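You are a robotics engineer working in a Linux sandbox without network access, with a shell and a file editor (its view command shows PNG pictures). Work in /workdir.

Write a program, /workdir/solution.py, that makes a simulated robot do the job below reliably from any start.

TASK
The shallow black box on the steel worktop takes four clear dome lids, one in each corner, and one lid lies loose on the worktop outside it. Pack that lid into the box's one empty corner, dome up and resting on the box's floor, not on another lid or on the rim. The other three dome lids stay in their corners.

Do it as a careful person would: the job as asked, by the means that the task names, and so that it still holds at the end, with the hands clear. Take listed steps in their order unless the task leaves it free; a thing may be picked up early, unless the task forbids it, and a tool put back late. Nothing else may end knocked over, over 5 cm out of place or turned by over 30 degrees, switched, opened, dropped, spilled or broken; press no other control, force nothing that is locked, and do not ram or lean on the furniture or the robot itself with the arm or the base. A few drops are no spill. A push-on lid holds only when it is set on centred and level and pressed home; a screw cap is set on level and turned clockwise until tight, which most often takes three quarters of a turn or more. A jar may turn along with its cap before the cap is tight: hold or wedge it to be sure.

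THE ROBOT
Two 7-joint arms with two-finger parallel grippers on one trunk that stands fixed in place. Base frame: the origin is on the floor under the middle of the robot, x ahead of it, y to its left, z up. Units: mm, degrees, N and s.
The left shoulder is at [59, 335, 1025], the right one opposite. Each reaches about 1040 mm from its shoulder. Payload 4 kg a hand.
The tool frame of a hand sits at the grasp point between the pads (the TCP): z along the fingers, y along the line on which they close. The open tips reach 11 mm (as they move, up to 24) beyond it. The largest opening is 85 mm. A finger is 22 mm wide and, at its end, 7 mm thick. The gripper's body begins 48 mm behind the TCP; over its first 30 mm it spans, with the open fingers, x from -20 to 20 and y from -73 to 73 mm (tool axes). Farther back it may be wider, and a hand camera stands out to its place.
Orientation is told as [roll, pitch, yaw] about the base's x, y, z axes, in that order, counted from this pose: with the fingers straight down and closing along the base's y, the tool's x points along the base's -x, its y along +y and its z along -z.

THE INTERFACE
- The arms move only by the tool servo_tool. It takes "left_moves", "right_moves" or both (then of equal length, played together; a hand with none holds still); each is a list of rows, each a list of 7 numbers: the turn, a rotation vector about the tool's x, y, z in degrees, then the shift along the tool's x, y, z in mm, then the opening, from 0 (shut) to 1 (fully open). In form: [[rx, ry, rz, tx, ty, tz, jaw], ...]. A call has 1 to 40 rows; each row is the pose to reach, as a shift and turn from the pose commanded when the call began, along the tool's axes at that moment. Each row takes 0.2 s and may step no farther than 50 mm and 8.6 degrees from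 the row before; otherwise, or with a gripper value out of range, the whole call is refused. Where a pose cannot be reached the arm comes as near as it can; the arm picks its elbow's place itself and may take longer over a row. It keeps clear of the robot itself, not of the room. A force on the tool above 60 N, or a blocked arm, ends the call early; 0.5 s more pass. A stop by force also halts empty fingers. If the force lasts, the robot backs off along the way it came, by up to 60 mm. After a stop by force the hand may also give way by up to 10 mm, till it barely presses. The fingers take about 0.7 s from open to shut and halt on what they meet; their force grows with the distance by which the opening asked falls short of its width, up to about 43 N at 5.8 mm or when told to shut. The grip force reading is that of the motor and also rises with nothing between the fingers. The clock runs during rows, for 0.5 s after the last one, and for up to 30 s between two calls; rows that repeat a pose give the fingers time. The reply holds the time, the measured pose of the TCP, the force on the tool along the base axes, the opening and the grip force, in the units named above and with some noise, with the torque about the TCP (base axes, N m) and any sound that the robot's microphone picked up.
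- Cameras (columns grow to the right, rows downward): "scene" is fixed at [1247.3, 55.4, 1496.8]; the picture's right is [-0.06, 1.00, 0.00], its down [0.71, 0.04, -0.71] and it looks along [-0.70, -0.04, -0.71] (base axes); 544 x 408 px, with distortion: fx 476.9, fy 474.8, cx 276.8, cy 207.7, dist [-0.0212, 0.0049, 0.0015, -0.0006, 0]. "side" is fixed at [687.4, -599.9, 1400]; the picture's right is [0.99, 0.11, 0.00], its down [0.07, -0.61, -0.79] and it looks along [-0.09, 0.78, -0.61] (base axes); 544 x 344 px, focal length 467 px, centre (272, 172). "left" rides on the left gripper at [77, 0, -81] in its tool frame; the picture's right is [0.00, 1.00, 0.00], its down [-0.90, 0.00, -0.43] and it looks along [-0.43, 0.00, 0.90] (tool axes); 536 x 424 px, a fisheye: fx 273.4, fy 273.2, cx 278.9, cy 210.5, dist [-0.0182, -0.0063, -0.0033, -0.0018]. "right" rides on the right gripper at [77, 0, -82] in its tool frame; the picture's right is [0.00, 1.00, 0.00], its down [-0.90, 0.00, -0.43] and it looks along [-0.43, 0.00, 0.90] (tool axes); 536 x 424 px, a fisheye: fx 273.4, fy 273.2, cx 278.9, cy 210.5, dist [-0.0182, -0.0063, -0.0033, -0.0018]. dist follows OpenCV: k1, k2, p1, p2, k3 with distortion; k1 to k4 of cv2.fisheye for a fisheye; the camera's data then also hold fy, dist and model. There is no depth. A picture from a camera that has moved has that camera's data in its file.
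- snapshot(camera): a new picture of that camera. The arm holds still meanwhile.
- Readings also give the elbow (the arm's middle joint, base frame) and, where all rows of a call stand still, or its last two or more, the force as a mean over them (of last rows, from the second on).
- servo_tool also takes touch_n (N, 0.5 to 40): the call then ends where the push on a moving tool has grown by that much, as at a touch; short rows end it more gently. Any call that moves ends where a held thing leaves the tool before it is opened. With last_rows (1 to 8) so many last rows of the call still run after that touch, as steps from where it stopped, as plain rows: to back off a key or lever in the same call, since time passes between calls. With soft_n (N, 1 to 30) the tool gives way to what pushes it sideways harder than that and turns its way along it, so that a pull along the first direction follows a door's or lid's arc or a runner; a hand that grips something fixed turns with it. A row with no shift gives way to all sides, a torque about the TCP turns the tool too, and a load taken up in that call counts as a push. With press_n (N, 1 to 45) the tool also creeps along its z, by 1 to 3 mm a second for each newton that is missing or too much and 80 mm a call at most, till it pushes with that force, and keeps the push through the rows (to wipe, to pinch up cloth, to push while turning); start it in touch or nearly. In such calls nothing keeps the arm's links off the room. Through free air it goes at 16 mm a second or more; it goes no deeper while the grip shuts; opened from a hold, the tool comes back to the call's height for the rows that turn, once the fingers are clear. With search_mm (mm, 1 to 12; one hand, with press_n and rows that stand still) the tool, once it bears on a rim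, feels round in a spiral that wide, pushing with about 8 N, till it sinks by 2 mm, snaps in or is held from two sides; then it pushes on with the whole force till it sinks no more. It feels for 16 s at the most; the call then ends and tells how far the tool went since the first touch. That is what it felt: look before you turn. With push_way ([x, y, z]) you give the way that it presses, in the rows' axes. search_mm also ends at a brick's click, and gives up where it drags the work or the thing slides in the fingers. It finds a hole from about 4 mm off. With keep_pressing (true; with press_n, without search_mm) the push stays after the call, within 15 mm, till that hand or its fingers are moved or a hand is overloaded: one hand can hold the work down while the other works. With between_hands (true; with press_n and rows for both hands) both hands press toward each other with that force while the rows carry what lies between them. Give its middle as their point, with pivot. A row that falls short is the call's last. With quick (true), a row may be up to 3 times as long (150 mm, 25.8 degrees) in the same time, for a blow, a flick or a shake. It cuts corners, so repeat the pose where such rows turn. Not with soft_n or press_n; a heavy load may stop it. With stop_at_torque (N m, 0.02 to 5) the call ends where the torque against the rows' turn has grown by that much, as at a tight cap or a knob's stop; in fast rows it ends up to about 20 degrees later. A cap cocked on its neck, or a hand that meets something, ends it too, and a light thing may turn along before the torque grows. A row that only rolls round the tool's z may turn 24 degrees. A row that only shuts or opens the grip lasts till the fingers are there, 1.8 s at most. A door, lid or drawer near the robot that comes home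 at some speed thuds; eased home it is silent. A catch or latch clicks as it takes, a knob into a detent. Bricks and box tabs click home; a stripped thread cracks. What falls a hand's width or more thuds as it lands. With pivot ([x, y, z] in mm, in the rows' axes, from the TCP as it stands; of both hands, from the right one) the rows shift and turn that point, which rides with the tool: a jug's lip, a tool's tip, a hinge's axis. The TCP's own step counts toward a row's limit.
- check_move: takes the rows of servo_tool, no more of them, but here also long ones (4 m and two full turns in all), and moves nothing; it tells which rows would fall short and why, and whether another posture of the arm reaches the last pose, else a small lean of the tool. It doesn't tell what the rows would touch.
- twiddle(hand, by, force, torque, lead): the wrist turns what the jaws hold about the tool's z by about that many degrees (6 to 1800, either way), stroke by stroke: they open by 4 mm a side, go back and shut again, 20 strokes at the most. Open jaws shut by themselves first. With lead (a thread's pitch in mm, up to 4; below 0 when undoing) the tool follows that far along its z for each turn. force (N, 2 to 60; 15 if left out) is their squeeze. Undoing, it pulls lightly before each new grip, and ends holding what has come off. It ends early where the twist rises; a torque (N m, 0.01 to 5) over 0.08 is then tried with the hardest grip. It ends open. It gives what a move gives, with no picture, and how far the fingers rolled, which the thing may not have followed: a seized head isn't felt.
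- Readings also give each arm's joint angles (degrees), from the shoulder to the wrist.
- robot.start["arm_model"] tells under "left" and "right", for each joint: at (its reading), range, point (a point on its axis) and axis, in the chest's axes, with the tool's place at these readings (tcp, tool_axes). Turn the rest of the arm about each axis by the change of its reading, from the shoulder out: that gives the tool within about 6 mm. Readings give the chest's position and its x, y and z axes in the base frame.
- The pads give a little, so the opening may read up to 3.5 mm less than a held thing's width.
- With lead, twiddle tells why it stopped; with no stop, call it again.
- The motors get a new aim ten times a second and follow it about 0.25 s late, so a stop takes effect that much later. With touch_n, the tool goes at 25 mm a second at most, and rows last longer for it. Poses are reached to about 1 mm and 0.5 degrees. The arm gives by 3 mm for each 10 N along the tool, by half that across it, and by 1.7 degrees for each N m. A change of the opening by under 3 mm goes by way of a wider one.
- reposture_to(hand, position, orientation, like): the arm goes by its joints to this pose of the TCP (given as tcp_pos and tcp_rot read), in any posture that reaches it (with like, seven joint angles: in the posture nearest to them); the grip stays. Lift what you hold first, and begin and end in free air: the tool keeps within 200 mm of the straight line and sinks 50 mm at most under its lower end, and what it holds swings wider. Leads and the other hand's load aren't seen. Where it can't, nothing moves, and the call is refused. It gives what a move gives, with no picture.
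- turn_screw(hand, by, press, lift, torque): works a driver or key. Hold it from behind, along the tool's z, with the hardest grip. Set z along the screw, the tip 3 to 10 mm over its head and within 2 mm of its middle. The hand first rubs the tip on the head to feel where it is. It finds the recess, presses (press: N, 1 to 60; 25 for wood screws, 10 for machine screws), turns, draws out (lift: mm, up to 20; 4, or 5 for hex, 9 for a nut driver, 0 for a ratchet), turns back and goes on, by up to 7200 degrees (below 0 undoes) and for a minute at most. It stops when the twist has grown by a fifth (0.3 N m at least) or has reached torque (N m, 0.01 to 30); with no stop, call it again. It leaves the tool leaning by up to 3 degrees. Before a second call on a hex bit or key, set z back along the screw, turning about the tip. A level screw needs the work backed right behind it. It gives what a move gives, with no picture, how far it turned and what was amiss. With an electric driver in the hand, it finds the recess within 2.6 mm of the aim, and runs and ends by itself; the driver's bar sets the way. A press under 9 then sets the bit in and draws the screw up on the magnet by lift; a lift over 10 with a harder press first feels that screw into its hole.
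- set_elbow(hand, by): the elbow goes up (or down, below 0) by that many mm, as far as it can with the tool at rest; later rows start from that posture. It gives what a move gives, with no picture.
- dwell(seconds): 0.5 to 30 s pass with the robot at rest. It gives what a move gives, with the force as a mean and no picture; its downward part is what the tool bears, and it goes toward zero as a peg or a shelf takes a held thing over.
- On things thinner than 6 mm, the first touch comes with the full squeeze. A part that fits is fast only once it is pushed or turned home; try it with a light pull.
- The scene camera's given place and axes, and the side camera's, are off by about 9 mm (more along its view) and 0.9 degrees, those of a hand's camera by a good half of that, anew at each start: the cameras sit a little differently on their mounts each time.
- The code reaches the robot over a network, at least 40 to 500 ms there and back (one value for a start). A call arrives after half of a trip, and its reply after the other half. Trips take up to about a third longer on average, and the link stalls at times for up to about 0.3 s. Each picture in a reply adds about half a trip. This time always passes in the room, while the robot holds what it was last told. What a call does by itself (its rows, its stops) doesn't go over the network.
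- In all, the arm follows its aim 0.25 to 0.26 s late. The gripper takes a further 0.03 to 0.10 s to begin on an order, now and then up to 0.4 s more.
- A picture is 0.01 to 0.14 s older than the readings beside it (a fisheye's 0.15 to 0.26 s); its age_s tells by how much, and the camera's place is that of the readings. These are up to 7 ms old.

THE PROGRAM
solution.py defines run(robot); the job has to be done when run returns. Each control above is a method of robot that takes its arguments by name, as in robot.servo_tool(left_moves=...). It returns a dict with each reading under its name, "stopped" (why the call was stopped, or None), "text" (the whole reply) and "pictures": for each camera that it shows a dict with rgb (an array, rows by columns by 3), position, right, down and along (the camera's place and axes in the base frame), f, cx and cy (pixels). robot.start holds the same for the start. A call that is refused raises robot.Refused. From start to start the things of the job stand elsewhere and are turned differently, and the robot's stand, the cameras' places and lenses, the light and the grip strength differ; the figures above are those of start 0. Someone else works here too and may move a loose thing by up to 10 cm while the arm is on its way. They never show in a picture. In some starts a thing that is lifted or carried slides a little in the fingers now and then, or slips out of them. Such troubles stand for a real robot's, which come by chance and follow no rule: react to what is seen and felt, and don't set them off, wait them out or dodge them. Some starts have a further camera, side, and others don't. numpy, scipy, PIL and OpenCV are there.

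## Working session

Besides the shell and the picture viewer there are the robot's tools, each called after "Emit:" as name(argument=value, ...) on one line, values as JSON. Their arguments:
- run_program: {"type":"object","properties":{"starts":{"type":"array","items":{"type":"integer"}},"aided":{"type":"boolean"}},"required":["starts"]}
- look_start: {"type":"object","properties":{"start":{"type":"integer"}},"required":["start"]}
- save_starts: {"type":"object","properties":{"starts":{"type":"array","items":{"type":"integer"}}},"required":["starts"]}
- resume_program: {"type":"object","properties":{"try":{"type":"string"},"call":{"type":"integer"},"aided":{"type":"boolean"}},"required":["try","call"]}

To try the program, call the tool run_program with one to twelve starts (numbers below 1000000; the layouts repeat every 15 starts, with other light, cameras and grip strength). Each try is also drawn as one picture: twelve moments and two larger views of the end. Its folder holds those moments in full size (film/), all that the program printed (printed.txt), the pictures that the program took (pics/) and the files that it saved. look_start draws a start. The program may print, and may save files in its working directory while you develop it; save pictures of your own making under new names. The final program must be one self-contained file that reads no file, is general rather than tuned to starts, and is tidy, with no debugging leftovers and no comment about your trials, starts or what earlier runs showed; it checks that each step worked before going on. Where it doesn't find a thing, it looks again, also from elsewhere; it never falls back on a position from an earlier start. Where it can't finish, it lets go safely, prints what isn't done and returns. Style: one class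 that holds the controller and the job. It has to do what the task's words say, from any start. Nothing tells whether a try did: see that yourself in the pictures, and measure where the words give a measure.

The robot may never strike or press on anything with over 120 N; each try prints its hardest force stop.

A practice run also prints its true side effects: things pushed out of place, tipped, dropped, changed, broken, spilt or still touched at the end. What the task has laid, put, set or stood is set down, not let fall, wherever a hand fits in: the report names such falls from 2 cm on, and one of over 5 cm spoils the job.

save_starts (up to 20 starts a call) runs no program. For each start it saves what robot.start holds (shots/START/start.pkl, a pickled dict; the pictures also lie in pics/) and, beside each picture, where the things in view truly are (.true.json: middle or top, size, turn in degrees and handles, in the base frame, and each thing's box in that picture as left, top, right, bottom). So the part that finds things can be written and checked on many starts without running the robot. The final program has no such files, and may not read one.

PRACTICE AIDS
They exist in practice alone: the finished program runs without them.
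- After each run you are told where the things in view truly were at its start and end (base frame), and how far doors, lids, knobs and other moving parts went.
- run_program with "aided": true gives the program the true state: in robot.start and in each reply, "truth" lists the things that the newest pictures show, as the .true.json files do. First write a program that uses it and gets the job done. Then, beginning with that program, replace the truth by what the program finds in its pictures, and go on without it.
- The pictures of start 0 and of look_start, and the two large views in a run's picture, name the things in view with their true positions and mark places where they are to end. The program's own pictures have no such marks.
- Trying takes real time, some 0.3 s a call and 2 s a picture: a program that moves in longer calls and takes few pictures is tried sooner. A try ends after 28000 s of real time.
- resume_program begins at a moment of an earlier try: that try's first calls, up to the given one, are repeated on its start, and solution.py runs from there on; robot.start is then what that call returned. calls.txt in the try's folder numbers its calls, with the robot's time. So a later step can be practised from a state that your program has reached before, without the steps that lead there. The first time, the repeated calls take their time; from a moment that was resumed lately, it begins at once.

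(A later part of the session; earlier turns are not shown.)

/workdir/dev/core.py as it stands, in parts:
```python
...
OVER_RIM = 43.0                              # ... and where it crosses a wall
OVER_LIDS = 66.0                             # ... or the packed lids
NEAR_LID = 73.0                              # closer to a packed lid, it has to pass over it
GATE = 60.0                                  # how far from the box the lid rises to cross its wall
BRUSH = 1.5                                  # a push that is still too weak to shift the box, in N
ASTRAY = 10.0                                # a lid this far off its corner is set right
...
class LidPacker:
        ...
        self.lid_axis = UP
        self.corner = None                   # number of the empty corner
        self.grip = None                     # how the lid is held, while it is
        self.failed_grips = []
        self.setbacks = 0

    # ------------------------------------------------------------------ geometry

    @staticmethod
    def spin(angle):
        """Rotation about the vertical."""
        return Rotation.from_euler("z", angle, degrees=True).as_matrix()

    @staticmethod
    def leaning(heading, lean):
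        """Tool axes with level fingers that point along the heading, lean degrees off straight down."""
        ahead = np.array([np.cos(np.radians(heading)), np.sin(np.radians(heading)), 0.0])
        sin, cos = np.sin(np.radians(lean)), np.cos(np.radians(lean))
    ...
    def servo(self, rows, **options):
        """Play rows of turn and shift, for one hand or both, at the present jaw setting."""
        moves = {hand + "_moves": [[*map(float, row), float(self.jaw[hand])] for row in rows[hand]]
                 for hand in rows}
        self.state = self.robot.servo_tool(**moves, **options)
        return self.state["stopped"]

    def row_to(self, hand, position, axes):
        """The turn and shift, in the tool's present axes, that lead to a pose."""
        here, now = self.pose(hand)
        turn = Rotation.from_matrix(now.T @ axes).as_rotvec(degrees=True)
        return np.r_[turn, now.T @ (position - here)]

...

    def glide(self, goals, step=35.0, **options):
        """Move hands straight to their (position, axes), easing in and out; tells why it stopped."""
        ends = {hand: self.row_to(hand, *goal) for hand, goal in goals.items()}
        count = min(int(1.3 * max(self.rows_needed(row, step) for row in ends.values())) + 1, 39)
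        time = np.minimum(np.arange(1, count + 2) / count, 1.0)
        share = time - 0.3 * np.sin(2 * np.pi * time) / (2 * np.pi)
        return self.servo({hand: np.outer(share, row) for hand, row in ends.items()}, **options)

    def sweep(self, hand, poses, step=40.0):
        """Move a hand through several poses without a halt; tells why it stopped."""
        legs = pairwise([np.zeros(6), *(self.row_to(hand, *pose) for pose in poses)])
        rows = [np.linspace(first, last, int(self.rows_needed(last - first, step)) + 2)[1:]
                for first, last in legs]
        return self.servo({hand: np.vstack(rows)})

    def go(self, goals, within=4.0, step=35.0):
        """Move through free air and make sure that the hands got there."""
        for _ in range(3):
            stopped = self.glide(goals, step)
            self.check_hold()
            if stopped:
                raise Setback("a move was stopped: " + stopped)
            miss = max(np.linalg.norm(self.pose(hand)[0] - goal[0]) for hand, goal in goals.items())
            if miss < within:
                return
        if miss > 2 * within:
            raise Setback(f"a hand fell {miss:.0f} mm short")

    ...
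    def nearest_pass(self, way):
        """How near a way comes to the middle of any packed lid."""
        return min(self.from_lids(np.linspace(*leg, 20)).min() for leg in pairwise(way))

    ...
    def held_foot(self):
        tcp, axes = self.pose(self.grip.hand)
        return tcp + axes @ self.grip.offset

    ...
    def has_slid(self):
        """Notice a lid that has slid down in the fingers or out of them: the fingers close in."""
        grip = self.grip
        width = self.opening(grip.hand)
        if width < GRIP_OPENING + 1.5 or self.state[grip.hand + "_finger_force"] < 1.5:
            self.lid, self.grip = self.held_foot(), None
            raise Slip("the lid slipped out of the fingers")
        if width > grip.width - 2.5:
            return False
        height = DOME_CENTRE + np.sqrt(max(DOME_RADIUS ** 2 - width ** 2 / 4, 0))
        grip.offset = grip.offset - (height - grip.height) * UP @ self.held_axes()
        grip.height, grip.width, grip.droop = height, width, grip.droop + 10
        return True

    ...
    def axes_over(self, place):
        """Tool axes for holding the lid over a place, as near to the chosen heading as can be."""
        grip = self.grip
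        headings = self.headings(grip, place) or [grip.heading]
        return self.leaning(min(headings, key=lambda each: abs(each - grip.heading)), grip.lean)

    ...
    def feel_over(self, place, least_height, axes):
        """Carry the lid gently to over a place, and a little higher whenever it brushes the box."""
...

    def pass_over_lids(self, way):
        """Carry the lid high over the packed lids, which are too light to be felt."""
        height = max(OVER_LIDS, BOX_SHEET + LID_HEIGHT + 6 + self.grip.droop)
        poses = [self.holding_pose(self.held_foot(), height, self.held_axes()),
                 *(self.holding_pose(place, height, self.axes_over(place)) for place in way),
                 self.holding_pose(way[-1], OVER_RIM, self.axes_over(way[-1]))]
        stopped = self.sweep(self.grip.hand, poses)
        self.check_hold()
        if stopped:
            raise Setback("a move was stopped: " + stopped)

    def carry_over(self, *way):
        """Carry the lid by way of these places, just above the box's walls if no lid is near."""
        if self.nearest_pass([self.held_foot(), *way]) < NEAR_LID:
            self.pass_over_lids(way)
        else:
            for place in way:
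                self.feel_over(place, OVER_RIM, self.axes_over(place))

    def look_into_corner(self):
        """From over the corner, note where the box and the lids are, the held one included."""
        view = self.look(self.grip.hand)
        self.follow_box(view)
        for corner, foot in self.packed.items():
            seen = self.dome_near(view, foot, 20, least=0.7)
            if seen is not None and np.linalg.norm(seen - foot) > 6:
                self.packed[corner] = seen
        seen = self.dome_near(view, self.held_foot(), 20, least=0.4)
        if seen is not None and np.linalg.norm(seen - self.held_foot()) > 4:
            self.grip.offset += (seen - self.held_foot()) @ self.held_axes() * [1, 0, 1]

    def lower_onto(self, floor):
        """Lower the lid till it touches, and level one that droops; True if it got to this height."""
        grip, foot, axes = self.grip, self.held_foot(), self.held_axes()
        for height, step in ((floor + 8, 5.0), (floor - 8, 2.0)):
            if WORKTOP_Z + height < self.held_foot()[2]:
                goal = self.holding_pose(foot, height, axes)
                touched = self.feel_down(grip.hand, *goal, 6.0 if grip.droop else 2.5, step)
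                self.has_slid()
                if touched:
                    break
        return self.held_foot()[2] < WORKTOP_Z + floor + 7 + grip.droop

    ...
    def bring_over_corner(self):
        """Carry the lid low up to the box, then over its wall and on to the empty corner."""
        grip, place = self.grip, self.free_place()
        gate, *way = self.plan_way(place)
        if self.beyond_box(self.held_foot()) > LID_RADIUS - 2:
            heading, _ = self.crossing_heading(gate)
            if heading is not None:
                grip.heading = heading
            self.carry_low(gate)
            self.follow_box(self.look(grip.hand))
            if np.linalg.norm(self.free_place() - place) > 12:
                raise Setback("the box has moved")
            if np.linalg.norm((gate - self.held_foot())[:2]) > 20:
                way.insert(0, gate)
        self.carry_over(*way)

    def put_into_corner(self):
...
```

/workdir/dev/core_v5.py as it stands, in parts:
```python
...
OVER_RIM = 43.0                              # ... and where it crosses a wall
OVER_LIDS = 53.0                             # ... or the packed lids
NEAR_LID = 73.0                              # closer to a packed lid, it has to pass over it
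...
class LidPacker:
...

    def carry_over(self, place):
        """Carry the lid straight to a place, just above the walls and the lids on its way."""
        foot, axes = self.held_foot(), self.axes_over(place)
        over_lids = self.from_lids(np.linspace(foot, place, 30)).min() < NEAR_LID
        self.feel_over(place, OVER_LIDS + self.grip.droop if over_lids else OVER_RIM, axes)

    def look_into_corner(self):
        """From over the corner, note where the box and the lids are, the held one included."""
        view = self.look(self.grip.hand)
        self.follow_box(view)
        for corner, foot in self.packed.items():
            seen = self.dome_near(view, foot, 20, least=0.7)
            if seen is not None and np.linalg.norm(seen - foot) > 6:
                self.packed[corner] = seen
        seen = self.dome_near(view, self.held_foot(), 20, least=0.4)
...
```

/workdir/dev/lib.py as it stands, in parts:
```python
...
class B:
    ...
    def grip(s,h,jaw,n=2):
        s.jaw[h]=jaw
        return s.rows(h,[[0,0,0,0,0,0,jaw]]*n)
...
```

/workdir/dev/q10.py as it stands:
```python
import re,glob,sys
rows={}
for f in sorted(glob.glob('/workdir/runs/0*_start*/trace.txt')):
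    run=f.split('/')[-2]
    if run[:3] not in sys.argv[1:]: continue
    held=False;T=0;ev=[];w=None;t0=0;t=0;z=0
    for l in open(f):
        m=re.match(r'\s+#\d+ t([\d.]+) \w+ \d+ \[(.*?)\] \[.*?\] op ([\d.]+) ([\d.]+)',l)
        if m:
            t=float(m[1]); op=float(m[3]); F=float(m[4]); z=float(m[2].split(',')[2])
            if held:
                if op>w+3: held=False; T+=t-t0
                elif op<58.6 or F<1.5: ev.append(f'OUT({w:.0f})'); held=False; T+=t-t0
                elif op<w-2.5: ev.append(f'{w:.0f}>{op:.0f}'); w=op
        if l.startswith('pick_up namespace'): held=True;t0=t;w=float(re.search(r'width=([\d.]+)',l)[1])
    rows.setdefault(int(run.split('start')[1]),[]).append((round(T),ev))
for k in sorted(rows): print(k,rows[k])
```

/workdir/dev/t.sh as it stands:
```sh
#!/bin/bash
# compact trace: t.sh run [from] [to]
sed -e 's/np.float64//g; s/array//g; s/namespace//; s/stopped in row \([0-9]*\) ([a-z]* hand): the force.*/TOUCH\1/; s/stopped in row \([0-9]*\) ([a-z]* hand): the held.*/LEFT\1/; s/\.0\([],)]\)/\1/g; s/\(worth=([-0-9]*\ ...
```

Emit:
run_program(starts=[14,13,2,106,107,116,118,119,121,122,133,134], aided=true)

```text
start 14: the program ran to its end; ended at 150 s after 64 calls; force stops 0; side effects: none; picture: runs/023_start14/film.png
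truly, at the start (base frame, mm): dome lid middle [785.0, -311.0, 822.0], turned 65.0 degrees; lid caddy middle [871.0, 220.0, 818.0], turned -96.0 degrees
truly, at the end (base frame, mm): dome lid middle [829.0, 276.0, 825.0], turned 78.0 degrees; lid caddy middle [871.0, 220.0, 818.0], turned -96.0 degrees; coffee cup middle [811.0, -587.0, 834.0], turned -178.0 degrees
truly, parts that move: kettle switch turns from 0 (shut) to 14 (open) degrees: 0 at the start, 0 to 0 on the way, 0 at the end; kettle lid turns from 0 (shut) to 82 (open) degrees: -0 at the start, -0 to -0 on the way, -0 at the end
Slip: the lid slid in the fingers
Slip: the lid slid in the fingers
Done: a lid stands in each corner of the box.

start 13: the program ran to its end; ended at 403 s after 193 calls; force stops 0; side effects: dome lid was dropped, not set down; picture: runs/023_start13/film.png
truly, at the start (base frame, mm): dome lid middle [812.0, -91.0, 822.0], turned -71.0 degrees; lid caddy middle [830.0, 290.0, 818.0], turned -159.0 degrees; dome lid middle [761.0, 316.0, 825.0], turned -159.0 degrees; dome lid middle [797.0, 223.0, 825.0], turned -159.0 degrees
truly, at the end (base frame, mm): dome lid middle [857.0, 55.0, 822.0], turned 34.0 degrees; lid caddy middle [830.0, 290.0, 818.0], turned -159.0 degrees; dome lid middle [761.0, 316.0, 825.0], turned -159.0 degrees; dome lid middle [797.0, 224.0, 825.0], turned -158.0 degrees
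truly, parts that move: kettle switch turns from 0 (shut) to 14 (open) degrees: 0 at the start, 0 to 0 on the way, 0 at the end; kettle lid turns from 0 (shut) to 82 (open) degrees: -0 at the start, -0 to -0 on the way, -0 at the end
Setback: the lid has been moved out of this hand's reach
Slip: the lid slipped out of the fingers
Slip: the lid slipped out of the fingers
Setback: the loose lid was not found
Setback: the loose lid was not found
Setback: the loose lid was not found
Setback: the loose lid was not found
Setback: the loose lid was not found
Setback: the loose lid was not found
Not done: the box does not hold a lid in each corner.

start 2: the program ran to its end; ended at 251 s after 130 calls; force stops 0; side effects: none; picture: runs/023_start2/film.png
truly, at the start (base frame, mm): dome lid middle [803.0, -130.0, 822.0], turned -83.0 degrees; lid caddy middle [773.0, 253.0, 818.0], turned -176.0 degrees; dome lid middle [715.0, 299.0, 825.0], turned -176.0 degrees; dome lid middle [722.0, 199.0, 825.0], turned -176.0 degrees; dome lid middle [831.0, 207.0, 825.0], turned -176.0 degrees; coffee cup middle [761.0, -587.0, 834.0], turned -178.0 degrees
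truly, at the end (base frame, mm): dome lid middle [827.0, 305.0, 825.0], turned 31.0 degrees; lid caddy middle [773.0, 253.0, 818.0], turned -176.0 degrees; dome lid middle [715.0, 299.0, 825.0], turned -176.0 degrees; dome lid middle [722.0, 199.0, 825.0], turned -176.0 degrees; coffee cup middle [761.0, -587.0, 834.0], turned -178.0 degrees; dome lid middle [832.0, 207.0, 825.0], turned -176.0 degrees
truly, parts that move: kettle switch turns from 0 (shut) to 14 (open) degrees: 0 at the start, 0 to 0 on the way, 0 at the end; kettle lid turns from 0 (shut) to 82 (open) degrees: -0 at the start, -0 to -0 on the way, -0 at the end
Slip: the lid slid in the fingers
Slip: the lid slid in the fingers
Slip: the lid slipped out of the fingers
Slip: the lid slid in the fingers
Done: a lid stands in each corner of the box.

start 106: the program ran to its end; ended at 128 s after 59 calls; force stops 0; side effects: none; picture: runs/023_start106/film.png
truly, at the start (base frame, mm): dome lid middle [808.0, -329.0, 822.0], turned -158.0 degrees; lid caddy middle [852.0, 292.0, 818.0], turned -102.0 degrees; dome lid middle [792.0, 249.0, 825.0], turned -102.0 degrees
truly, at the end (base frame, mm): dome lid middle [815.0, 356.0, 825.0], turned -79.0 degrees; lid caddy middle [852.0, 292.0, 818.0], turned -102.0 degrees; dome lid middle [792.0, 249.0, 825.0], turned -102.0 degrees; coffee cup middle [811.0, -587.0, 834.0], turned -178.0 degrees
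truly, parts that move: kettle switch turns from 0 (shut) to 14 (open) degrees: 0 at the start, 0 to 0 on the way, 0 at the end; kettle lid turns from 0 (shut) to 82 (open) degrees: -0 at the start, -0 to -0 on the way, -0 at the end
Done: a lid stands in each corner of the box.

start 107: the program ran to its end; ended at 87 s after 34 calls; force stops 0; side effects: none; picture: runs/023_start107/film.png
truly, at the start (base frame, mm): dome lid middle [803.0, -130.0, 822.0], turned -83.0 degrees; lid caddy middle [773.0, 253.0, 818.0], turned -176.0 degrees; dome lid middle [722.0, 199.0, 825.0], turned -176.0 degrees; dome lid middle [715.0, 299.0, 825.0], turned -176.0 degrees; dome lid middle [831.0, 207.0, 825.0], turned -176.0 degrees
truly, at the end (base frame, mm): dome lid middle [825.0, 304.0, 825.0], turned 0.0 degrees; lid caddy middle [773.0, 253.0, 818.0], turned -176.0 degrees; dome lid middle [715.0, 299.0, 825.0], turned -176.0 degrees; dome lid middle [722.0, 199.0, 825.0], turned -176.0 degrees; coffee cup middle [761.0, -587.0, 834.0], turned -178.0 degrees; dome lid middle [831.0, 207.0, 825.0], turned -176.0 degrees
truly, parts that move: kettle switch turns from 0 (shut) to 14 (open) degrees: 0 at the start, 0 to 0 on the way, 0 at the end; kettle lid turns from 0 (shut) to 82 (open) degrees: -0 at the start, -0 to -0 on the way, -0 at the end
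Done: a lid stands in each corner of the box.

start 116: the program ran to its end; ended at 87 s after 38 calls; force stops 0; side effects: none; picture: runs/023_start116/film.png
truly, at the start (base frame, mm): dome lid middle [777.0, -5.0, 822.0], turned 40.0 degrees; lid caddy middle [837.0, 239.0, 818.0], turned -172.0 degrees; dome lid middle [776.0, 281.0, 825.0], turned -172.0 degrees; dome lid middle [790.0, 182.0, 825.0], turned -172.0 degrees
truly, at the end (base frame, mm): dome lid middle [888.0, 294.0, 825.0], turned 36.0 degrees; lid caddy middle [837.0, 239.0, 818.0], turned -172.0 degrees; dome lid middle [776.0, 281.0, 825.0], turned -172.0 degrees; dome lid middle [790.0, 182.0, 825.0], turned -172.0 degrees; coffee cup middle [811.0, -587.0, 834.0], turned -178.0 degrees
truly, parts that move: kettle switch turns from 0 (shut) to 14 (open) degrees: 0 at the start, 0 to 0 on the way, 0 at the end; kettle lid turns from 0 (shut) to 82 (open) degrees: -0 at the start, -0 to -0 on the way, -0 at the end
Slip: the lid slid in the fingers
Done: a lid stands in each corner of the box.

start 118: the program ran to its end; ended at 424 s after 182 calls; force stops 0; side effects: none; picture: runs/023_start118/film.png
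truly, at the start (base frame, mm): dome lid middle [812.0, -91.0, 822.0], turned -71.0 degrees; lid caddy middle [830.0, 290.0, 818.0], turned -159.0 degrees; dome lid middle [761.0, 316.0, 825.0], turned -159.0 degrees; dome lid middle [797.0, 223.0, 825.0], turned -159.0 degrees
truly, at the end (base frame, mm): dome lid middle [861.0, 344.0, 825.0], turned 72.0 degrees; lid caddy middle [830.0, 290.0, 818.0], turned -159.0 degrees; dome lid middle [761.0, 316.0, 825.0], turned -159.0 degrees; dome lid middle [797.0, 223.0, 825.0], turned -159.0 degrees
truly, parts that move: kettle switch turns from 0 (shut) to 14 (open) degrees: 0 at the start, 0 to 0 on the way, 0 at the end; kettle lid turns from 0 (shut) to 82 (open) degrees: -0 at the start, -0 to -0 on the way, -0 at the end; left bar fridge door turns from 0 (shut) to 105 (open) degrees: 0 at the start, 0 to 0 on the way, 0 at the end; right bar fridge door turns from 0 (shut) to 105 (open) degrees: 0 at the start, 0 to 0 on the way, 0 at the end
Slip: the lid slipped out of the fingers
Setback: the loose lid was not found
Setback: the loose lid was not found
Setback: the loose lid was not found
Setback: the loose lid was not found
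Setback: the lid slipped out of the fingers
Setback: the loose lid was not found
Setback: the loose lid was not found
Not done: the box does not hold a lid in each corner.

start 119: the program ran to its end; ended at 126 s after 58 calls; force stops 0; side effects: none; picture: runs/023_start119/film.png
truly, at the start (base frame, mm): dome lid middle [785.0, -311.0, 822.0], turned 65.0 degrees; lid caddy middle [871.0, 220.0, 818.0], turned -96.0 degrees
truly, at the end (base frame, mm): dome lid middle [831.0, 280.0, 825.0], turned 150.0 degrees; lid caddy middle [871.0, 220.0, 818.0], turned -96.0 degrees; coffee cup middle [811.0, -587.0, 834.0], turned -178.0 degrees; dome lid middle [815.0, 171.0, 825.0], turned -96.0 degrees
truly, parts that move: kettle switch turns from 0 (shut) to 14 (open) degrees: 0 at the start, 0 to 0 on the way, 0 at the end; kettle lid turns from 0 (shut) to 82 (open) degrees: -0 at the start, -0 to -0 on the way, -0 at the end
Done: a lid stands in each corner of the box.

start 121: the program ran to its end; ended at 131 s after 58 calls; force stops 0; side effects: none; picture: runs/023_start121/film.png
truly, at the start (base frame, mm): dome lid middle [808.0, -329.0, 822.0], turned -158.0 degrees; lid caddy middle [852.0, 292.0, 818.0], turned -102.0 degrees; dome lid middle [792.0, 249.0, 825.0], turned -102.0 degrees
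truly, at the end (base frame, mm): dome lid middle [817.0, 356.0, 825.0], turned -80.0 degrees; lid caddy middle [852.0, 292.0, 818.0], turned -102.0 degrees; dome lid middle [792.0, 249.0, 825.0], turned -102.0 degrees; coffee cup middle [811.0, -587.0, 834.0], turned -178.0 degrees
truly, parts that move: kettle switch turns from 0 (shut) to 14 (open) degrees: 0 at the start, 0 to 0 on the way, 0 at the end; kettle lid turns from 0 (shut) to 82 (open) degrees: -0 at the start, -0 to -0 on the way, -0 at the end
Slip: the lid slid in the fingers
Done: a lid stands in each corner of the box.

start 122: the program ran to its end; ended at 82 s after 33 calls; force stops 0; side effects: none; picture: runs/023_start122/film.png
truly, at the start (base frame, mm): dome lid middle [803.0, -130.0, 822.0], turned -83.0 degrees; lid caddy middle [773.0, 253.0, 818.0], turned -176.0 degrees; dome lid middle [715.0, 299.0, 825.0], turned -176.0 degrees; dome lid middle [722.0, 199.0, 825.0], turned -176.0 degrees
truly, at the end (base frame, mm): dome lid middle [825.0, 305.0, 825.0], turned 0.0 degrees; lid caddy middle [773.0, 253.0, 818.0], turned -176.0 degrees; dome lid middle [715.0, 299.0, 825.0], turned -176.0 degrees; dome lid middle [722.0, 199.0, 825.0], turned -176.0 degrees; coffee cup middle [761.0, -587.0, 834.0], turned -178.0 degrees; dome lid middle [831.0, 207.0, 825.0], turned -176.0 degrees
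truly, parts that move: kettle switch turns from 0 (shut) to 14 (open) degrees: 0 at the start, 0 to 0 on the way, 0 at the end; kettle lid turns from 0 (shut) to 82 (open) degrees: -0 at the start, -0 to -0 on the way, -0 at the end
Done: a lid stands in each corner of the box.

start 133: the program ran to its end; ended at 449 s after 218 calls; force stops 0; side effects: none; picture: runs/023_start133/film.png
truly, at the start (base frame, mm): dome lid middle [812.0, -91.0, 822.0], turned -71.0 degrees; lid caddy middle [830.0, 290.0, 818.0], turned -159.0 degrees; dome lid middle [761.0, 316.0, 825.0], turned -159.0 degrees; dome lid middle [797.0, 223.0, 825.0], turned -159.0 degrees
truly, at the end (base frame, mm): dome lid middle [830.0, 349.0, 825.0], turned -51.0 degrees; lid caddy middle [829.0, 291.0, 818.0], turned -158.0 degrees; dome lid middle [757.0, 318.0, 825.0], turned -158.0 degrees; dome lid middle [796.0, 224.0, 825.0], turned -158.0 degrees
truly, parts that move: kettle switch turns from 0 (shut) to 14 (open) degrees: 0 at the start, 0 to 0 on the way, 0 at the end; kettle lid turns from 0 (shut) to 82 (open) degrees: -0 at the start, -0 to -0 on the way, -0 at the end; left bar fridge door turns from 0 (shut) to 105 (open) degrees: 0 at the start, 0 to 0 on the way, 0 at the end; right bar fridge door turns from 0 (shut) to 105 (open) degrees: 0 at the start, 0 to 0 on the way, 0 at the end
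Setback: the lid has been moved out of this hand's reach
Slip: the lid slipped out of the fingers
Slip: the lid slipped out of the fingers
Setback: the lid slipped out of the fingers
Setback: the lid slipped out of the fingers
Setback: the loose lid was not found
Setback: the loose lid was not found
Setback: the loose lid was not found
Setback: the loose lid was not found
Not done: the box does not hold a lid in each corner.

start 134: the program ran to its end; ended at 137 s after 59 calls; force stops 0; side effects: none; picture: runs/023_start134/film.png
truly, at the start (base frame, mm): dome lid middle [785.0, -311.0, 822.0], turned 65.0 degrees; lid caddy middle [871.0, 220.0, 818.0], turned -96.0 degrees; dome lid middle [815.0, 171.0, 825.0], turned -96.0 degrees
truly, at the end (base frame, mm): dome lid middle [828.0, 280.0, 825.0], turned 150.0 degrees; lid caddy middle [871.0, 220.0, 818.0], turned -96.0 degrees; coffee cup middle [811.0, -587.0, 834.0], turned -178.0 degrees
truly, parts that move: kettle switch turns from 0 (shut) to 14 (open) degrees: 0 at the start, 0 to 0 on the way, 0 at the end; kettle lid turns from 0 (shut) to 82 (open) degrees: -0 at the start, -0 to -0 on the way, -0 at the end
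Done: a lid stands in each corner of the box.
```

```bash
cd /workdir/runs && for s in 13 118 133; do echo "== $s"; ../dev/t.sh 023_start$s | grep -B5 -A6 -E "(put_into_corner|put_on_worktop|pick_up) SETBACK the lid sl" | grep -v "op 8[45]\.[0-9] 0\.[0-2] " | grep -v "^view_box\|^work_round"; done; cd ../dev; python q10.py 023
```

```text
== 13
 #30 t79.7 left 2 [782.7, -167.6, 829.4] [-0.2, 36.2, 145.1] op 77.6 22.5 F [0.8, -0.6, 1] 
pick_up (hand='left', lean=36, height=14, spot=None, worth=(-1.6), heading=-35, offset=([-19.2, -0. , 22.4]), width=77.6, droop=(0))
plan_way [([ -14.5, -165.4, 3. ]), ([0., 0., 3.]), ([54.9, 48.4, 3. ])]
 #31 t81.1 left 4 [783.4, -167.5, 847.3] [-0.2, 36.1, 145.1] op 77.6 22.6 F [-0.2, 0.1, 0] 
 #32 t85.1 left 18 [870.7, 103.5, 848.3] [0.2, 36.3, -164.9] op 57.3 0.1 F [-0.2, 0.3, 0.2] LEFT17
put_into_corner SETBACK the lid slipped out of the fingers
 #36 snap left pic12 [([828, 48, 822], 0, 800)]
--
 #49 t115.7 left 4 [831.5, 46.8, 845.2] [0, 30, 160] op 76.8 23.0 F [0.6, 0.2, 0.3] 
 #50 t118.3 left 10 [829.5, 108.9, 844.4] [0, 30, -161.6] op 76.8 22.7 F [-0.7, -0.6, 0.3] 
 #51 snap left pic18 [([827, 108, 840], 1, 817)]
follow_box [829.9 290.7 21.3]
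 #52 t120.5 left 11 [842.8, 193.6, 892.5] [-0.5, 30, -161.1] op 57.1 0.1 F [0.6, 3.6, -0.2] LEFT6
put_into_corner SETBACK the lid slipped out of the fingers
 #56 snap left pic19 [([857, 55, 822], 180, 800), ([797, 224, 825], 0, 803)]
== 118
 #25 t65.7 left 4 [783.2, -35.6, 843.2] [-0.2, 33, 154.8] op 80.9 42.2 F [0.4, -0.1, -0.3] 
 #26 t68.9 left 11 [863.1, 119.7, 846] [0.3, 33.2, -161.8] op 80.9 42.9 F [-0.2, -0.2, 0.7] 
 #27 snap left pic10 [([862, 120, 842], 1, 819)]
follow_box [830. 290.4 21.3]
 #28 t72.5 left 11 [841.7, 313.5, 893.8] [-0.3, 33, -159.8] op 57.1 0.2 F [-0.6, 3, -1.5] LEFT9
put_into_corner SETBACK the lid slipped out of the fingers
 #32 snap left pic11 [([869, 359, 825], 180, 803), ([906, 263, 825], 0, 803)]
--
hover_over_lid [870.5 358.5 838.2]
 #135 snap left pic70 []
 #137 t320.7 left 2 [875.1, 356.4, 864.6] [0.1, 30.2, 150] op 57.3 0.1 F [-0.5, 0.8, -0.1] 
pick_up SETBACK the lid slipped out of the fingers
 #141 snap left pic71 [([861, 344, 825], 180, 803)]
== 133
 #58 t139.1 left 4 [803, -65.3, 844.9] [-0.1, 29.7, 150] op 76.3 20.1 F [0.4, 0, -0.3] 
 #59 t142.2 left 12 [829.8, 107.4, 844.6] [0.1, 30.2, -160.9] op 76.3 20.8 F [-0.7, -0.5, 0.2] 
 #60 snap left pic19 [([827, 107, 840], 1, 817)]
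follow_box [830.1 290.7 21.2]
 #61 t144.3 left 11 [834.1, 127.1, 895] [-0.3, 30.3, -160.8] op 57.5 0.0 F [1.6, 2.3, -0.8] LEFT4
put_into_corner SETBACK the lid slipped out of the fingers
 #65 snap left pic20 [([826, 112, 822], 0, 800)]
--
 #78 t176.3 left 4 [828.2, 109.4, 844.6] [0.2, 29.9, 119.9] op 79.8 21.0 F [0.1, 0, 0] 
 #79 t180.0 left 15 [830.5, 111.2, 844.1] [-0.3, 30, -177.8] op 79.8 20.8 F [0.7, -0.1, 1] 
 #80 snap left pic26 [([827, 111, 840], 0, 818)]
follow_box [830. 290.6 21.4]
 #81 t183.1 left 11 [857.4, 300.6, 891.4] [0, 29.9, -163.7] op 56.9 0.1 F [-0.5, 3.6, -0.8] LEFT9
put_into_corner SETBACK the lid slipped out of the fingers
 #85 snap left pic27 [([828, 353, 825], 180, 803), ([758, 317, 825], 0, 803), ([796, 223, 825], 0, 803)]
--
hover_over_lid [830.9 353. 834.3]
 #95 snap left pic32 []
 #97 t211.7 left 2 [831.3, 349, 860.3] [0.3, 30, 130] op 57.0 0.0 F [0.8, -0.1, -0.3] 
pick_up SETBACK the lid slipped out of the fingers
 #101 snap left pic33 [([841, 360, 825], 180, 803)]
--
hover_over_lid [844.4 358.8 834.3]
 #133 snap left pic50 []
 #135 t287.0 left 2 [845.7, 356.7, 863.9] [0, 35.9, 129.9] op 57.1 0.1 F [-0.5, -0.4, -0.2] 
pick_up SETBACK the lid slipped out of the fingers
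 #136 t288.5 left 2 [845.8, 356.5, 863.9] [0, 35.9, 129.9] op 87.3 0.0 F [0.4, -0.8, 0.1] 
 #139 snap left pic51 [([830, 349, 825], 180, 803), ([757, 318, 825], 0, 803), ([796, 224, 825], 0, 803), ([899, 265, 825], 0, 803)]
2 [(49, ['78>75', '77>59', 'OUT(80)', '79>72'])]
13 [(12, ['OUT(78)', 'OUT(77)'])]
14 [(33, ['76>71', '77>69'])]
106 [(27, [])]
107 [(21, [])]
116 [(22, ['76>72'])]
118 [(9, ['OUT(81)'])]
119 [(26, [])]
121 [(27, ['77>65'])]
122 [(19, [])]
133 [(24, ['OUT(76)', 'OUT(80)'])]
134 [(29, [])]
```

```bash
cd /workdir/dev && cp core.py core_v6.py && python - <<'EOF'
s=open('core.py').read()
def rep(a,b,new):
    global s
    i=s.index(a); j=s.index(b,i); s=s[:i]+new+s[j:]
def sub(old,new):
    global s
    assert s.count(old)==1,(old,s.count(old)); s=s.replace(old,new)
sub("OVER_LIDS = 66.0 ","OVER_LIDS = 53.0 ")
sub('''BRUSH = 1.5 ''','''STRIDE = 28.0                                # over the packed lids, the hold is checked this often
BRUSH = 1.5 ''')
rep("    def sweep(self","    def go(self","")
rep("    @staticmethod\n    def rows_needed","    def go(self",'''    def glide(self, goals, step=35.0, **options):
        """Move hands straight to their (position, axes), easing in and out; tells why it stopped."""
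        ends = {hand: self.row_to(hand, *goal) for hand, goal in goals.items()}
        turn, shift = np.linalg.norm(np.reshape(list(ends.values()), (-1, 2, 3)), axis=2).max(0)
        count = int(np.clip(1.3 * max(turn / 6.0, shift / step) + 1, 2, 39))
        time = np.minimum(np.arange(1, count + 2) / count, 1.0)
        share = time - 0.3 * np.sin(2 * np.pi * time) / (2 * np.pi)
        return self.servo({hand: np.outer(share, row) for hand, row in ends.items()}, **options)

''')
rep("    def pass_over_lids(self","    def look_into_corner",'''    def carry_over(self, place):
        """Carry the lid straight to a place, just above the walls and the lids on its way.

        The packed lids are too light to be felt, so it passes them in short strides.
        """
        foot = self.held_foot()
        if self.nearest_pass([foot, place]) > NEAR_LID:
            self.feel_over(place, OVER_RIM, self.axes_over(place))
            return
        strides = int(np.linalg.norm((place - foot)[:2]) / STRIDE) + 1
        for stop in np.linspace(foot, place, strides + 1)[1:]:
            self.feel_over(stop, OVER_LIDS + self.grip.droop, self.axes_over(stop))

''')
sub("        self.carry_over(*way)\n","        for stop in way:\n            self.carry_over(stop)\n")
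sub("grip.droop + 10","grip.droop + 4")
sub("floor + 7 + grip.droop","floor + 9 + grip.droop")
open('core.py','w').write(s)
EOF
cat core.py harness.py > ../solution.py; python -c "import core"; ../dev/t.sh 023_start2 | grep -B3 -A3 "SETBACK" | grep -v "op 8[45]\.[0-9] 0\.[0-2] "
```

```text
pick_up (hand='left', lean=36, height=11, spot=None, worth=(-1.7), heading=-30, offset=([-17.3, 0. , 20.1]), width=78.4, droop=(0))
plan_way [([ 14.5, -165.4, 3. ]), ([0., 0., 3.]), ([54.9, 48.5, 3. ])]
 #22 t50.8 left 4 [804, -130.2, 844] [0, 36, 149.8] op 74.6 22.9 F [0, -0.1, -0.1] 
put_into_corner SETBACK the lid slid in the fingers
 #23 t53.6 left 11 [804.8, -130.5, 830.4] [-0.1, 36.1, 149.8] op 74.6 23.1 F [0.6, -0.1, 3.4] 
lower_onto (np.True_, ([ 803. , -129.4, 793.8]))
 #24 t54.8 left 2 [804.1, -131.3, 828.2] [0.5, 36, 150.2] op 80.9 0.0 F [0.1, -0.2, -0.4] 
--
plan_way [([ 14.5, -165.4, 3. ]), ([0., 0., 3.]), ([54.9, 48.5, 3. ])]
 #44 t99.6 left 4 [805.3, -130.2, 844.8] [0.3, 36.3, 149.9] op 76.6 22.7 F [-0.1, 0.4, 0.5] 
 #45 t102.9 left 13 [802.1, 85.6, 851.6] [0.1, 36.3, -175.4] op 58.9 2.4 F [0.5, -0.6, 3] 
put_into_corner SETBACK the lid slid in the fingers
 #46 t104.7 left 8 [802.3, 87.5, 851.5] [-0.4, 36.5, -175.5] op 58.9 3.9 F [-0.2, -0.2, 2] TOUCH6
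lower_onto (np.True_, ([800.1, 87.6, 802.5]))
 #47 t105.8 left 2 [801.2, 86.2, 849.7] [-0.4, 35.8, -175.5] op 65.3 0.0 F [1, 1.5, 1.3] 
--
 #67 snap left pic21 [([800, 89, 840], 1, 817)]
follow_box [773.8 253.8 4.1]
 #68 t142.8 left 11 [784, 224.7, 890.5] [0, 30.1, -178.7] op 57.2 0.0 F [1, 1.1, -0.3] LEFT8
put_into_corner SETBACK the lid slipped out of the fingers
work_round False
--
 #115 snap left pic37 [([815, 87, 840], 0, 818)]
follow_box [773.9 252.7 4. ]
 #116 t228.9 left 11 [826.5, 305.5, 868.3] [0, 29.5, -174.8] op 71.7 22.2 F [1.3, 0.1, -0.5] 
put_into_corner SETBACK the lid slid in the fingers
plan_way [([52.6, 48.9, 29. ]), ([54.9, 48.5, 3. ])]
 #117 t230.1 left 3 [827.1, 304.7, 883.2] [0, 29.5, -174.8] op 71.7 22.8 F [0.7, -0.2, -0.4] 
 #118 t231.2 left 3 [828.8, 305.1, 882.4] [0.1, 30.2, -174.8] op 71.7 22.9 F [0.8, 0.2, -0.5] 
```

Emit:
run_program(starts=[13,118,133,2,14,121,116,148,163,137,149,136], aided=true)

```text
start 13: the program ran to its end; ended at 122 s after 62 calls; force stops 0; side effects: none; picture: runs/024_start13/film.png
truly, at the start (base frame, mm): dome lid middle [812.0, -91.0, 822.0], turned -71.0 degrees; lid caddy middle [830.0, 290.0, 818.0], turned -159.0 degrees; dome lid middle [761.0, 316.0, 825.0], turned -159.0 degrees; dome lid middle [797.0, 223.0, 825.0], turned -159.0 degrees
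truly, at the end (base frame, mm): dome lid middle [858.0, 359.0, 825.0], turned -47.0 degrees; lid caddy middle [830.0, 290.0, 818.0], turned -159.0 degrees; dome lid middle [759.0, 316.0, 825.0], turned -159.0 degrees; dome lid middle [796.0, 222.0, 825.0], turned -158.0 degrees
truly, parts that move: kettle switch turns from 0 (shut) to 14 (open) degrees: 0 at the start, 0 to 0 on the way, 0 at the end; kettle lid turns from 0 (shut) to 82 (open) degrees: -0 at the start, -0 to -0 on the way, -0 at the end
Slip: the lid slipped out of the fingers
Done: a lid stands in each corner of the box.

start 118: the program ran to its end; ended at 305 s after 125 calls; force stops 0; side effects: none; picture: runs/024_start118/film.png
truly, at the start (base frame, mm): dome lid middle [812.0, -91.0, 822.0], turned -71.0 degrees; lid caddy middle [830.0, 290.0, 818.0], turned -159.0 degrees; dome lid middle [761.0, 316.0, 825.0], turned -159.0 degrees; dome lid middle [797.0, 223.0, 825.0], turned -159.0 degrees
truly, at the end (base frame, mm): dome lid middle [865.0, 354.0, 825.0], turned 128.0 degrees; lid caddy middle [830.0, 290.0, 818.0], turned -159.0 degrees; dome lid middle [761.0, 316.0, 825.0], turned -159.0 degrees; dome lid middle [797.0, 223.0, 825.0], turned -159.0 degrees
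truly, parts that move: kettle switch turns from 0 (shut) to 14 (open) degrees: 0 at the start, 0 to 0 on the way, 0 at the end; kettle lid turns from 0 (shut) to 82 (open) degrees: -0 at the start, -0 to -0 on the way, -0 at the end
Setback: the lid has been moved out of this hand's reach
Slip: the lid slipped out of the fingers
Slip: the lid slid in the fingers
Slip: the lid slipped out of the fingers
Slip: the lid slid in the fingers
Done: a lid stands in each corner of the box.

start 133: the program ran to its end; ended at 219 s after 102 calls; force stops 0; side effects: none; picture: runs/024_start133/film.png
truly, at the start (base frame, mm): dome lid middle [812.0, -91.0, 822.0], turned -71.0 degrees; lid caddy middle [830.0, 290.0, 818.0], turned -159.0 degrees; dome lid middle [761.0, 316.0, 825.0], turned -159.0 degrees; dome lid middle [797.0, 223.0, 825.0], turned -159.0 degrees
truly, at the end (base frame, mm): dome lid middle [866.0, 357.0, 825.0], turned -3.0 degrees; lid caddy middle [830.0, 292.0, 818.0], turned -159.0 degrees; dome lid middle [760.0, 318.0, 825.0], turned -159.0 degrees; dome lid middle [797.0, 225.0, 825.0], turned -159.0 degrees
truly, parts that move: kettle switch turns from 0 (shut) to 14 (open) degrees: 0 at the start, 0 to 0 on the way, 0 at the end; kettle lid turns from 0 (shut) to 82 (open) degrees: -0 at the start, -0 to -0 on the way, -0 at the end; right bar fridge door turns from 0 (shut) to 105 (open) degrees: 0 at the start, 0 to 0 on the way, 0 at the end; left bar fridge door turns from 0 (shut) to 105 (open) degrees: 0 at the start, 0 to 0 on the way, 0 at the end
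Setback: the lid has been moved out of this hand's reach
Slip: the lid slipped out of the fingers
Slip: the lid slipped out of the fingers
Done: a lid stands in each corner of the box.

start 2: the program ran to its end; ended at 94 s after 43 calls; force stops 0; side effects: none; picture: runs/024_start2/film.png
truly, at the start (base frame, mm): dome lid middle [803.0, -130.0, 822.0], turned -83.0 degrees; lid caddy middle [773.0, 253.0, 818.0], turned -176.0 degrees; dome lid middle [715.0, 299.0, 825.0], turned -176.0 degrees; dome lid middle [722.0, 199.0, 825.0], turned -176.0 degrees; dome lid middle [831.0, 207.0, 825.0], turned -176.0 degrees; coffee cup middle [761.0, -587.0, 834.0], turned -178.0 degrees
truly, at the end (base frame, mm): dome lid middle [824.0, 306.0, 825.0], turned 1.0 degrees; lid caddy middle [773.0, 253.0, 818.0], turned -176.0 degrees; dome lid middle [715.0, 299.0, 825.0], turned -176.0 degrees; dome lid middle [722.0, 199.0, 825.0], turned -176.0 degrees; coffee cup middle [761.0, -587.0, 834.0], turned -178.0 degrees; dome lid middle [831.0, 207.0, 825.0], turned -176.0 degrees
truly, parts that move: kettle switch turns from 0 (shut) to 14 (open) degrees: 0 at the start, 0 to 0 on the way, 0 at the end; kettle lid turns from 0 (shut) to 82 (open) degrees: -0 at the start, -0 to -0 on the way, -0 at the end
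Done: a lid stands in each corner of the box.

start 14: the program ran to its end; ended at 171 s after 71 calls; force stops 0; side effects: none; picture: runs/024_start14/film.png
truly, at the start (base frame, mm): dome lid middle [785.0, -311.0, 822.0], turned 65.0 degrees; lid caddy middle [871.0, 220.0, 818.0], turned -96.0 degrees
truly, at the end (base frame, mm): dome lid middle [829.0, 281.0, 825.0], turned 152.0 degrees; lid caddy middle [871.0, 220.0, 818.0], turned -96.0 degrees; coffee cup middle [811.0, -587.0, 834.0], turned -178.0 degrees; dome lid middle [815.0, 171.0, 825.0], turned -96.0 degrees
truly, parts that move: kettle switch turns from 0 (shut) to 14 (open) degrees: 0 at the start, 0 to 0 on the way, 0 at the end; kettle lid turns from 0 (shut) to 82 (open) degrees: -0 at the start, -0 to -0 on the way, -0 at the end
Done: a lid stands in each corner of the box.

start 121: the program ran to its end; ended at 149 s after 66 calls; force stops 0; side effects: none; picture: runs/024_start121/film.png
truly, at the start (base frame, mm): dome lid middle [808.0, -329.0, 822.0], turned -158.0 degrees; lid caddy middle [852.0, 292.0, 818.0], turned -102.0 degrees; dome lid middle [792.0, 249.0, 825.0], turned -102.0 degrees
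truly, at the end (base frame, mm): dome lid middle [816.0, 356.0, 825.0], turned -78.0 degrees; lid caddy middle [852.0, 292.0, 818.0], turned -102.0 degrees; dome lid middle [792.0, 249.0, 825.0], turned -102.0 degrees; coffee cup middle [811.0, -587.0, 834.0], turned -178.0 degrees
truly, parts that move: kettle switch turns from 0 (shut) to 14 (open) degrees: 0 at the start, 0 to 0 on the way, 0 at the end; kettle lid turns from 0 (shut) to 82 (open) degrees: -0 at the start, -0 to -0 on the way, -0 at the end
Slip: the lid slid in the fingers
Done: a lid stands in each corner of the box.

start 116: the program ran to its end; ended at 101 s after 43 calls; force stops 0; side effects: none; picture: runs/024_start116/film.png
truly, at the start (base frame, mm): dome lid middle [777.0, -5.0, 822.0], turned 40.0 degrees; lid caddy middle [837.0, 239.0, 818.0], turned -172.0 degrees; dome lid middle [776.0, 281.0, 825.0], turned -172.0 degrees; dome lid middle [790.0, 182.0, 825.0], turned -172.0 degrees
truly, at the end (base frame, mm): dome lid middle [887.0, 294.0, 825.0], turned 26.0 degrees; lid caddy middle [837.0, 239.0, 818.0], turned -172.0 degrees; dome lid middle [776.0, 281.0, 825.0], turned -172.0 degrees; dome lid middle [790.0, 182.0, 825.0], turned -172.0 degrees; coffee cup middle [811.0, -587.0, 834.0], turned -178.0 degrees
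truly, parts that move: kettle switch turns from 0 (shut) to 14 (open) degrees: 0 at the start, 0 to 0 on the way, 0 at the end; kettle lid turns from 0 (shut) to 82 (open) degrees: -0 at the start, -0 to -0 on the way, -0 at the end
Done: a lid stands in each corner of the box.

start 148: the program ran to its end; ended at 148 s after 62 calls; force stops 0; side effects: none; picture: runs/024_start148/film.png
truly, at the start (base frame, mm): dome lid middle [812.0, -91.0, 822.0], turned -71.0 degrees; lid caddy middle [830.0, 290.0, 818.0], turned -159.0 degrees
truly, at the end (base frame, mm): dome lid middle [864.0, 355.0, 825.0], turned 5.0 degrees; lid caddy middle [830.0, 290.0, 818.0], turned -159.0 degrees; dome lid middle [761.0, 316.0, 825.0], turned -159.0 degrees; dome lid middle [797.0, 223.0, 825.0], turned -159.0 degrees
truly, parts that move: kettle switch turns from 0 (shut) to 14 (open) degrees: 0 at the start, 0 to 0 on the way, 0 at the end; kettle lid turns from 0 (shut) to 82 (open) degrees: -0 at the start, -0 to -0 on the way, -0 at the end
Slip: the lid slid in the fingers
Done: a lid stands in each corner of the box.

start 163: the program ran to its end; ended at 221 s after 84 calls; force stops 0; side effects: none; picture: runs/024_start163/film.png
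truly, at the start (base frame, mm): dome lid middle [812.0, -91.0, 822.0], turned -71.0 degrees; lid caddy middle [830.0, 290.0, 818.0], turned -159.0 degrees
truly, at the end (base frame, mm): dome lid middle [812.0, -91.0, 822.0], turned -71.0 degrees; lid caddy middle [830.0, 290.0, 818.0], turned -159.0 degrees; dome lid middle [761.0, 316.0, 825.0], turned -159.0 degrees; dome lid middle [797.0, 223.0, 825.0], turned -159.0 degrees
truly, parts that move: kettle switch turns from 0 (shut) to 14 (open) degrees: 0 at the start, 0 to 0 on the way, 0 at the end; kettle lid turns from 0 (shut) to 82 (open) degrees: -0 at the start, -0 to -0 on the way, -0 at the end
Setback: a hand fell 120 mm short
Setback: a hand fell 119 mm short
Setback: a hand fell 119 mm short
Setback: a hand fell 119 mm short
Setback: a hand fell 118 mm short
Setback: a hand fell 119 mm short
Setback: a hand fell 118 mm short
Not done: the box does not hold a lid in each corner.

start 137: the program ran to its end; ended at 102 s after 43 calls; force stops 0; side effects: none; picture: runs/024_start137/film.png
truly, at the start (base frame, mm): dome lid middle [803.0, -130.0, 822.0], turned -83.0 degrees; lid caddy middle [773.0, 253.0, 818.0], turned -176.0 degrees; dome lid middle [722.0, 199.0, 825.0], turned -176.0 degrees; dome lid middle [715.0, 299.0, 825.0], turned -176.0 degrees
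truly, at the end (base frame, mm): dome lid middle [825.0, 305.0, 825.0], turned 1.0 degrees; lid caddy middle [773.0, 253.0, 818.0], turned -176.0 degrees; dome lid middle [715.0, 299.0, 825.0], turned -176.0 degrees; dome lid middle [722.0, 199.0, 825.0], turned -176.0 degrees; coffee cup middle [761.0, -587.0, 834.0], turned -178.0 degrees; dome lid middle [831.0, 207.0, 825.0], turned -176.0 degrees
truly, parts that move: kettle switch turns from 0 (shut) to 14 (open) degrees: 0 at the start, 0 to 0 on the way, 0 at the end; kettle lid turns from 0 (shut) to 82 (open) degrees: -0 at the start, -0 to -0 on the way, -0 at the end
Done: a lid stands in each corner of the box.

start 149: the program ran to its end; ended at 180 s after 70 calls; force stops 0; side effects: none; picture: runs/024_start149/film.png
truly, at the start (base frame, mm): dome lid middle [785.0, -311.0, 822.0], turned 65.0 degrees; lid caddy middle [871.0, 220.0, 818.0], turned -96.0 degrees
truly, at the end (base frame, mm): dome lid middle [831.0, 279.0, 825.0], turned 149.0 degrees; lid caddy middle [871.0, 220.0, 818.0], turned -96.0 degrees; coffee cup middle [811.0, -587.0, 834.0], turned -178.0 degrees; dome lid middle [815.0, 171.0, 825.0], turned -96.0 degrees
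truly, parts that move: kettle switch turns from 0 (shut) to 14 (open) degrees: 0 at the start, 0 to 0 on the way, 0 at the end; kettle lid turns from 0 (shut) to 82 (open) degrees: -0 at the start, -0 to -0 on the way, -0 at the end
Done: a lid stands in each corner of the box.

start 136: the program ran to its end; ended at 144 s after 66 calls; force stops 0; side effects: none; picture: runs/024_start136/film.png
truly, at the start (base frame, mm): dome lid middle [808.0, -329.0, 822.0], turned -158.0 degrees; lid caddy middle [852.0, 292.0, 818.0], turned -102.0 degrees; dome lid middle [792.0, 249.0, 825.0], turned -102.0 degrees
truly, at the end (base frame, mm): dome lid middle [816.0, 357.0, 825.0], turned -79.0 degrees; lid caddy middle [852.0, 292.0, 818.0], turned -102.0 degrees; dome lid middle [792.0, 249.0, 825.0], turned -102.0 degrees; coffee cup middle [811.0, -587.0, 834.0], turned -178.0 degrees
truly, parts that move: kettle switch turns from 0 (shut) to 14 (open) degrees: 0 at the start, 0 to 0 on the way, 0 at the end; kettle lid turns from 0 (shut) to 82 (open) degrees: -0 at the start, -0 to -0 on the way, -0 at the end
Done: a lid stands in each corner of the box.
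```

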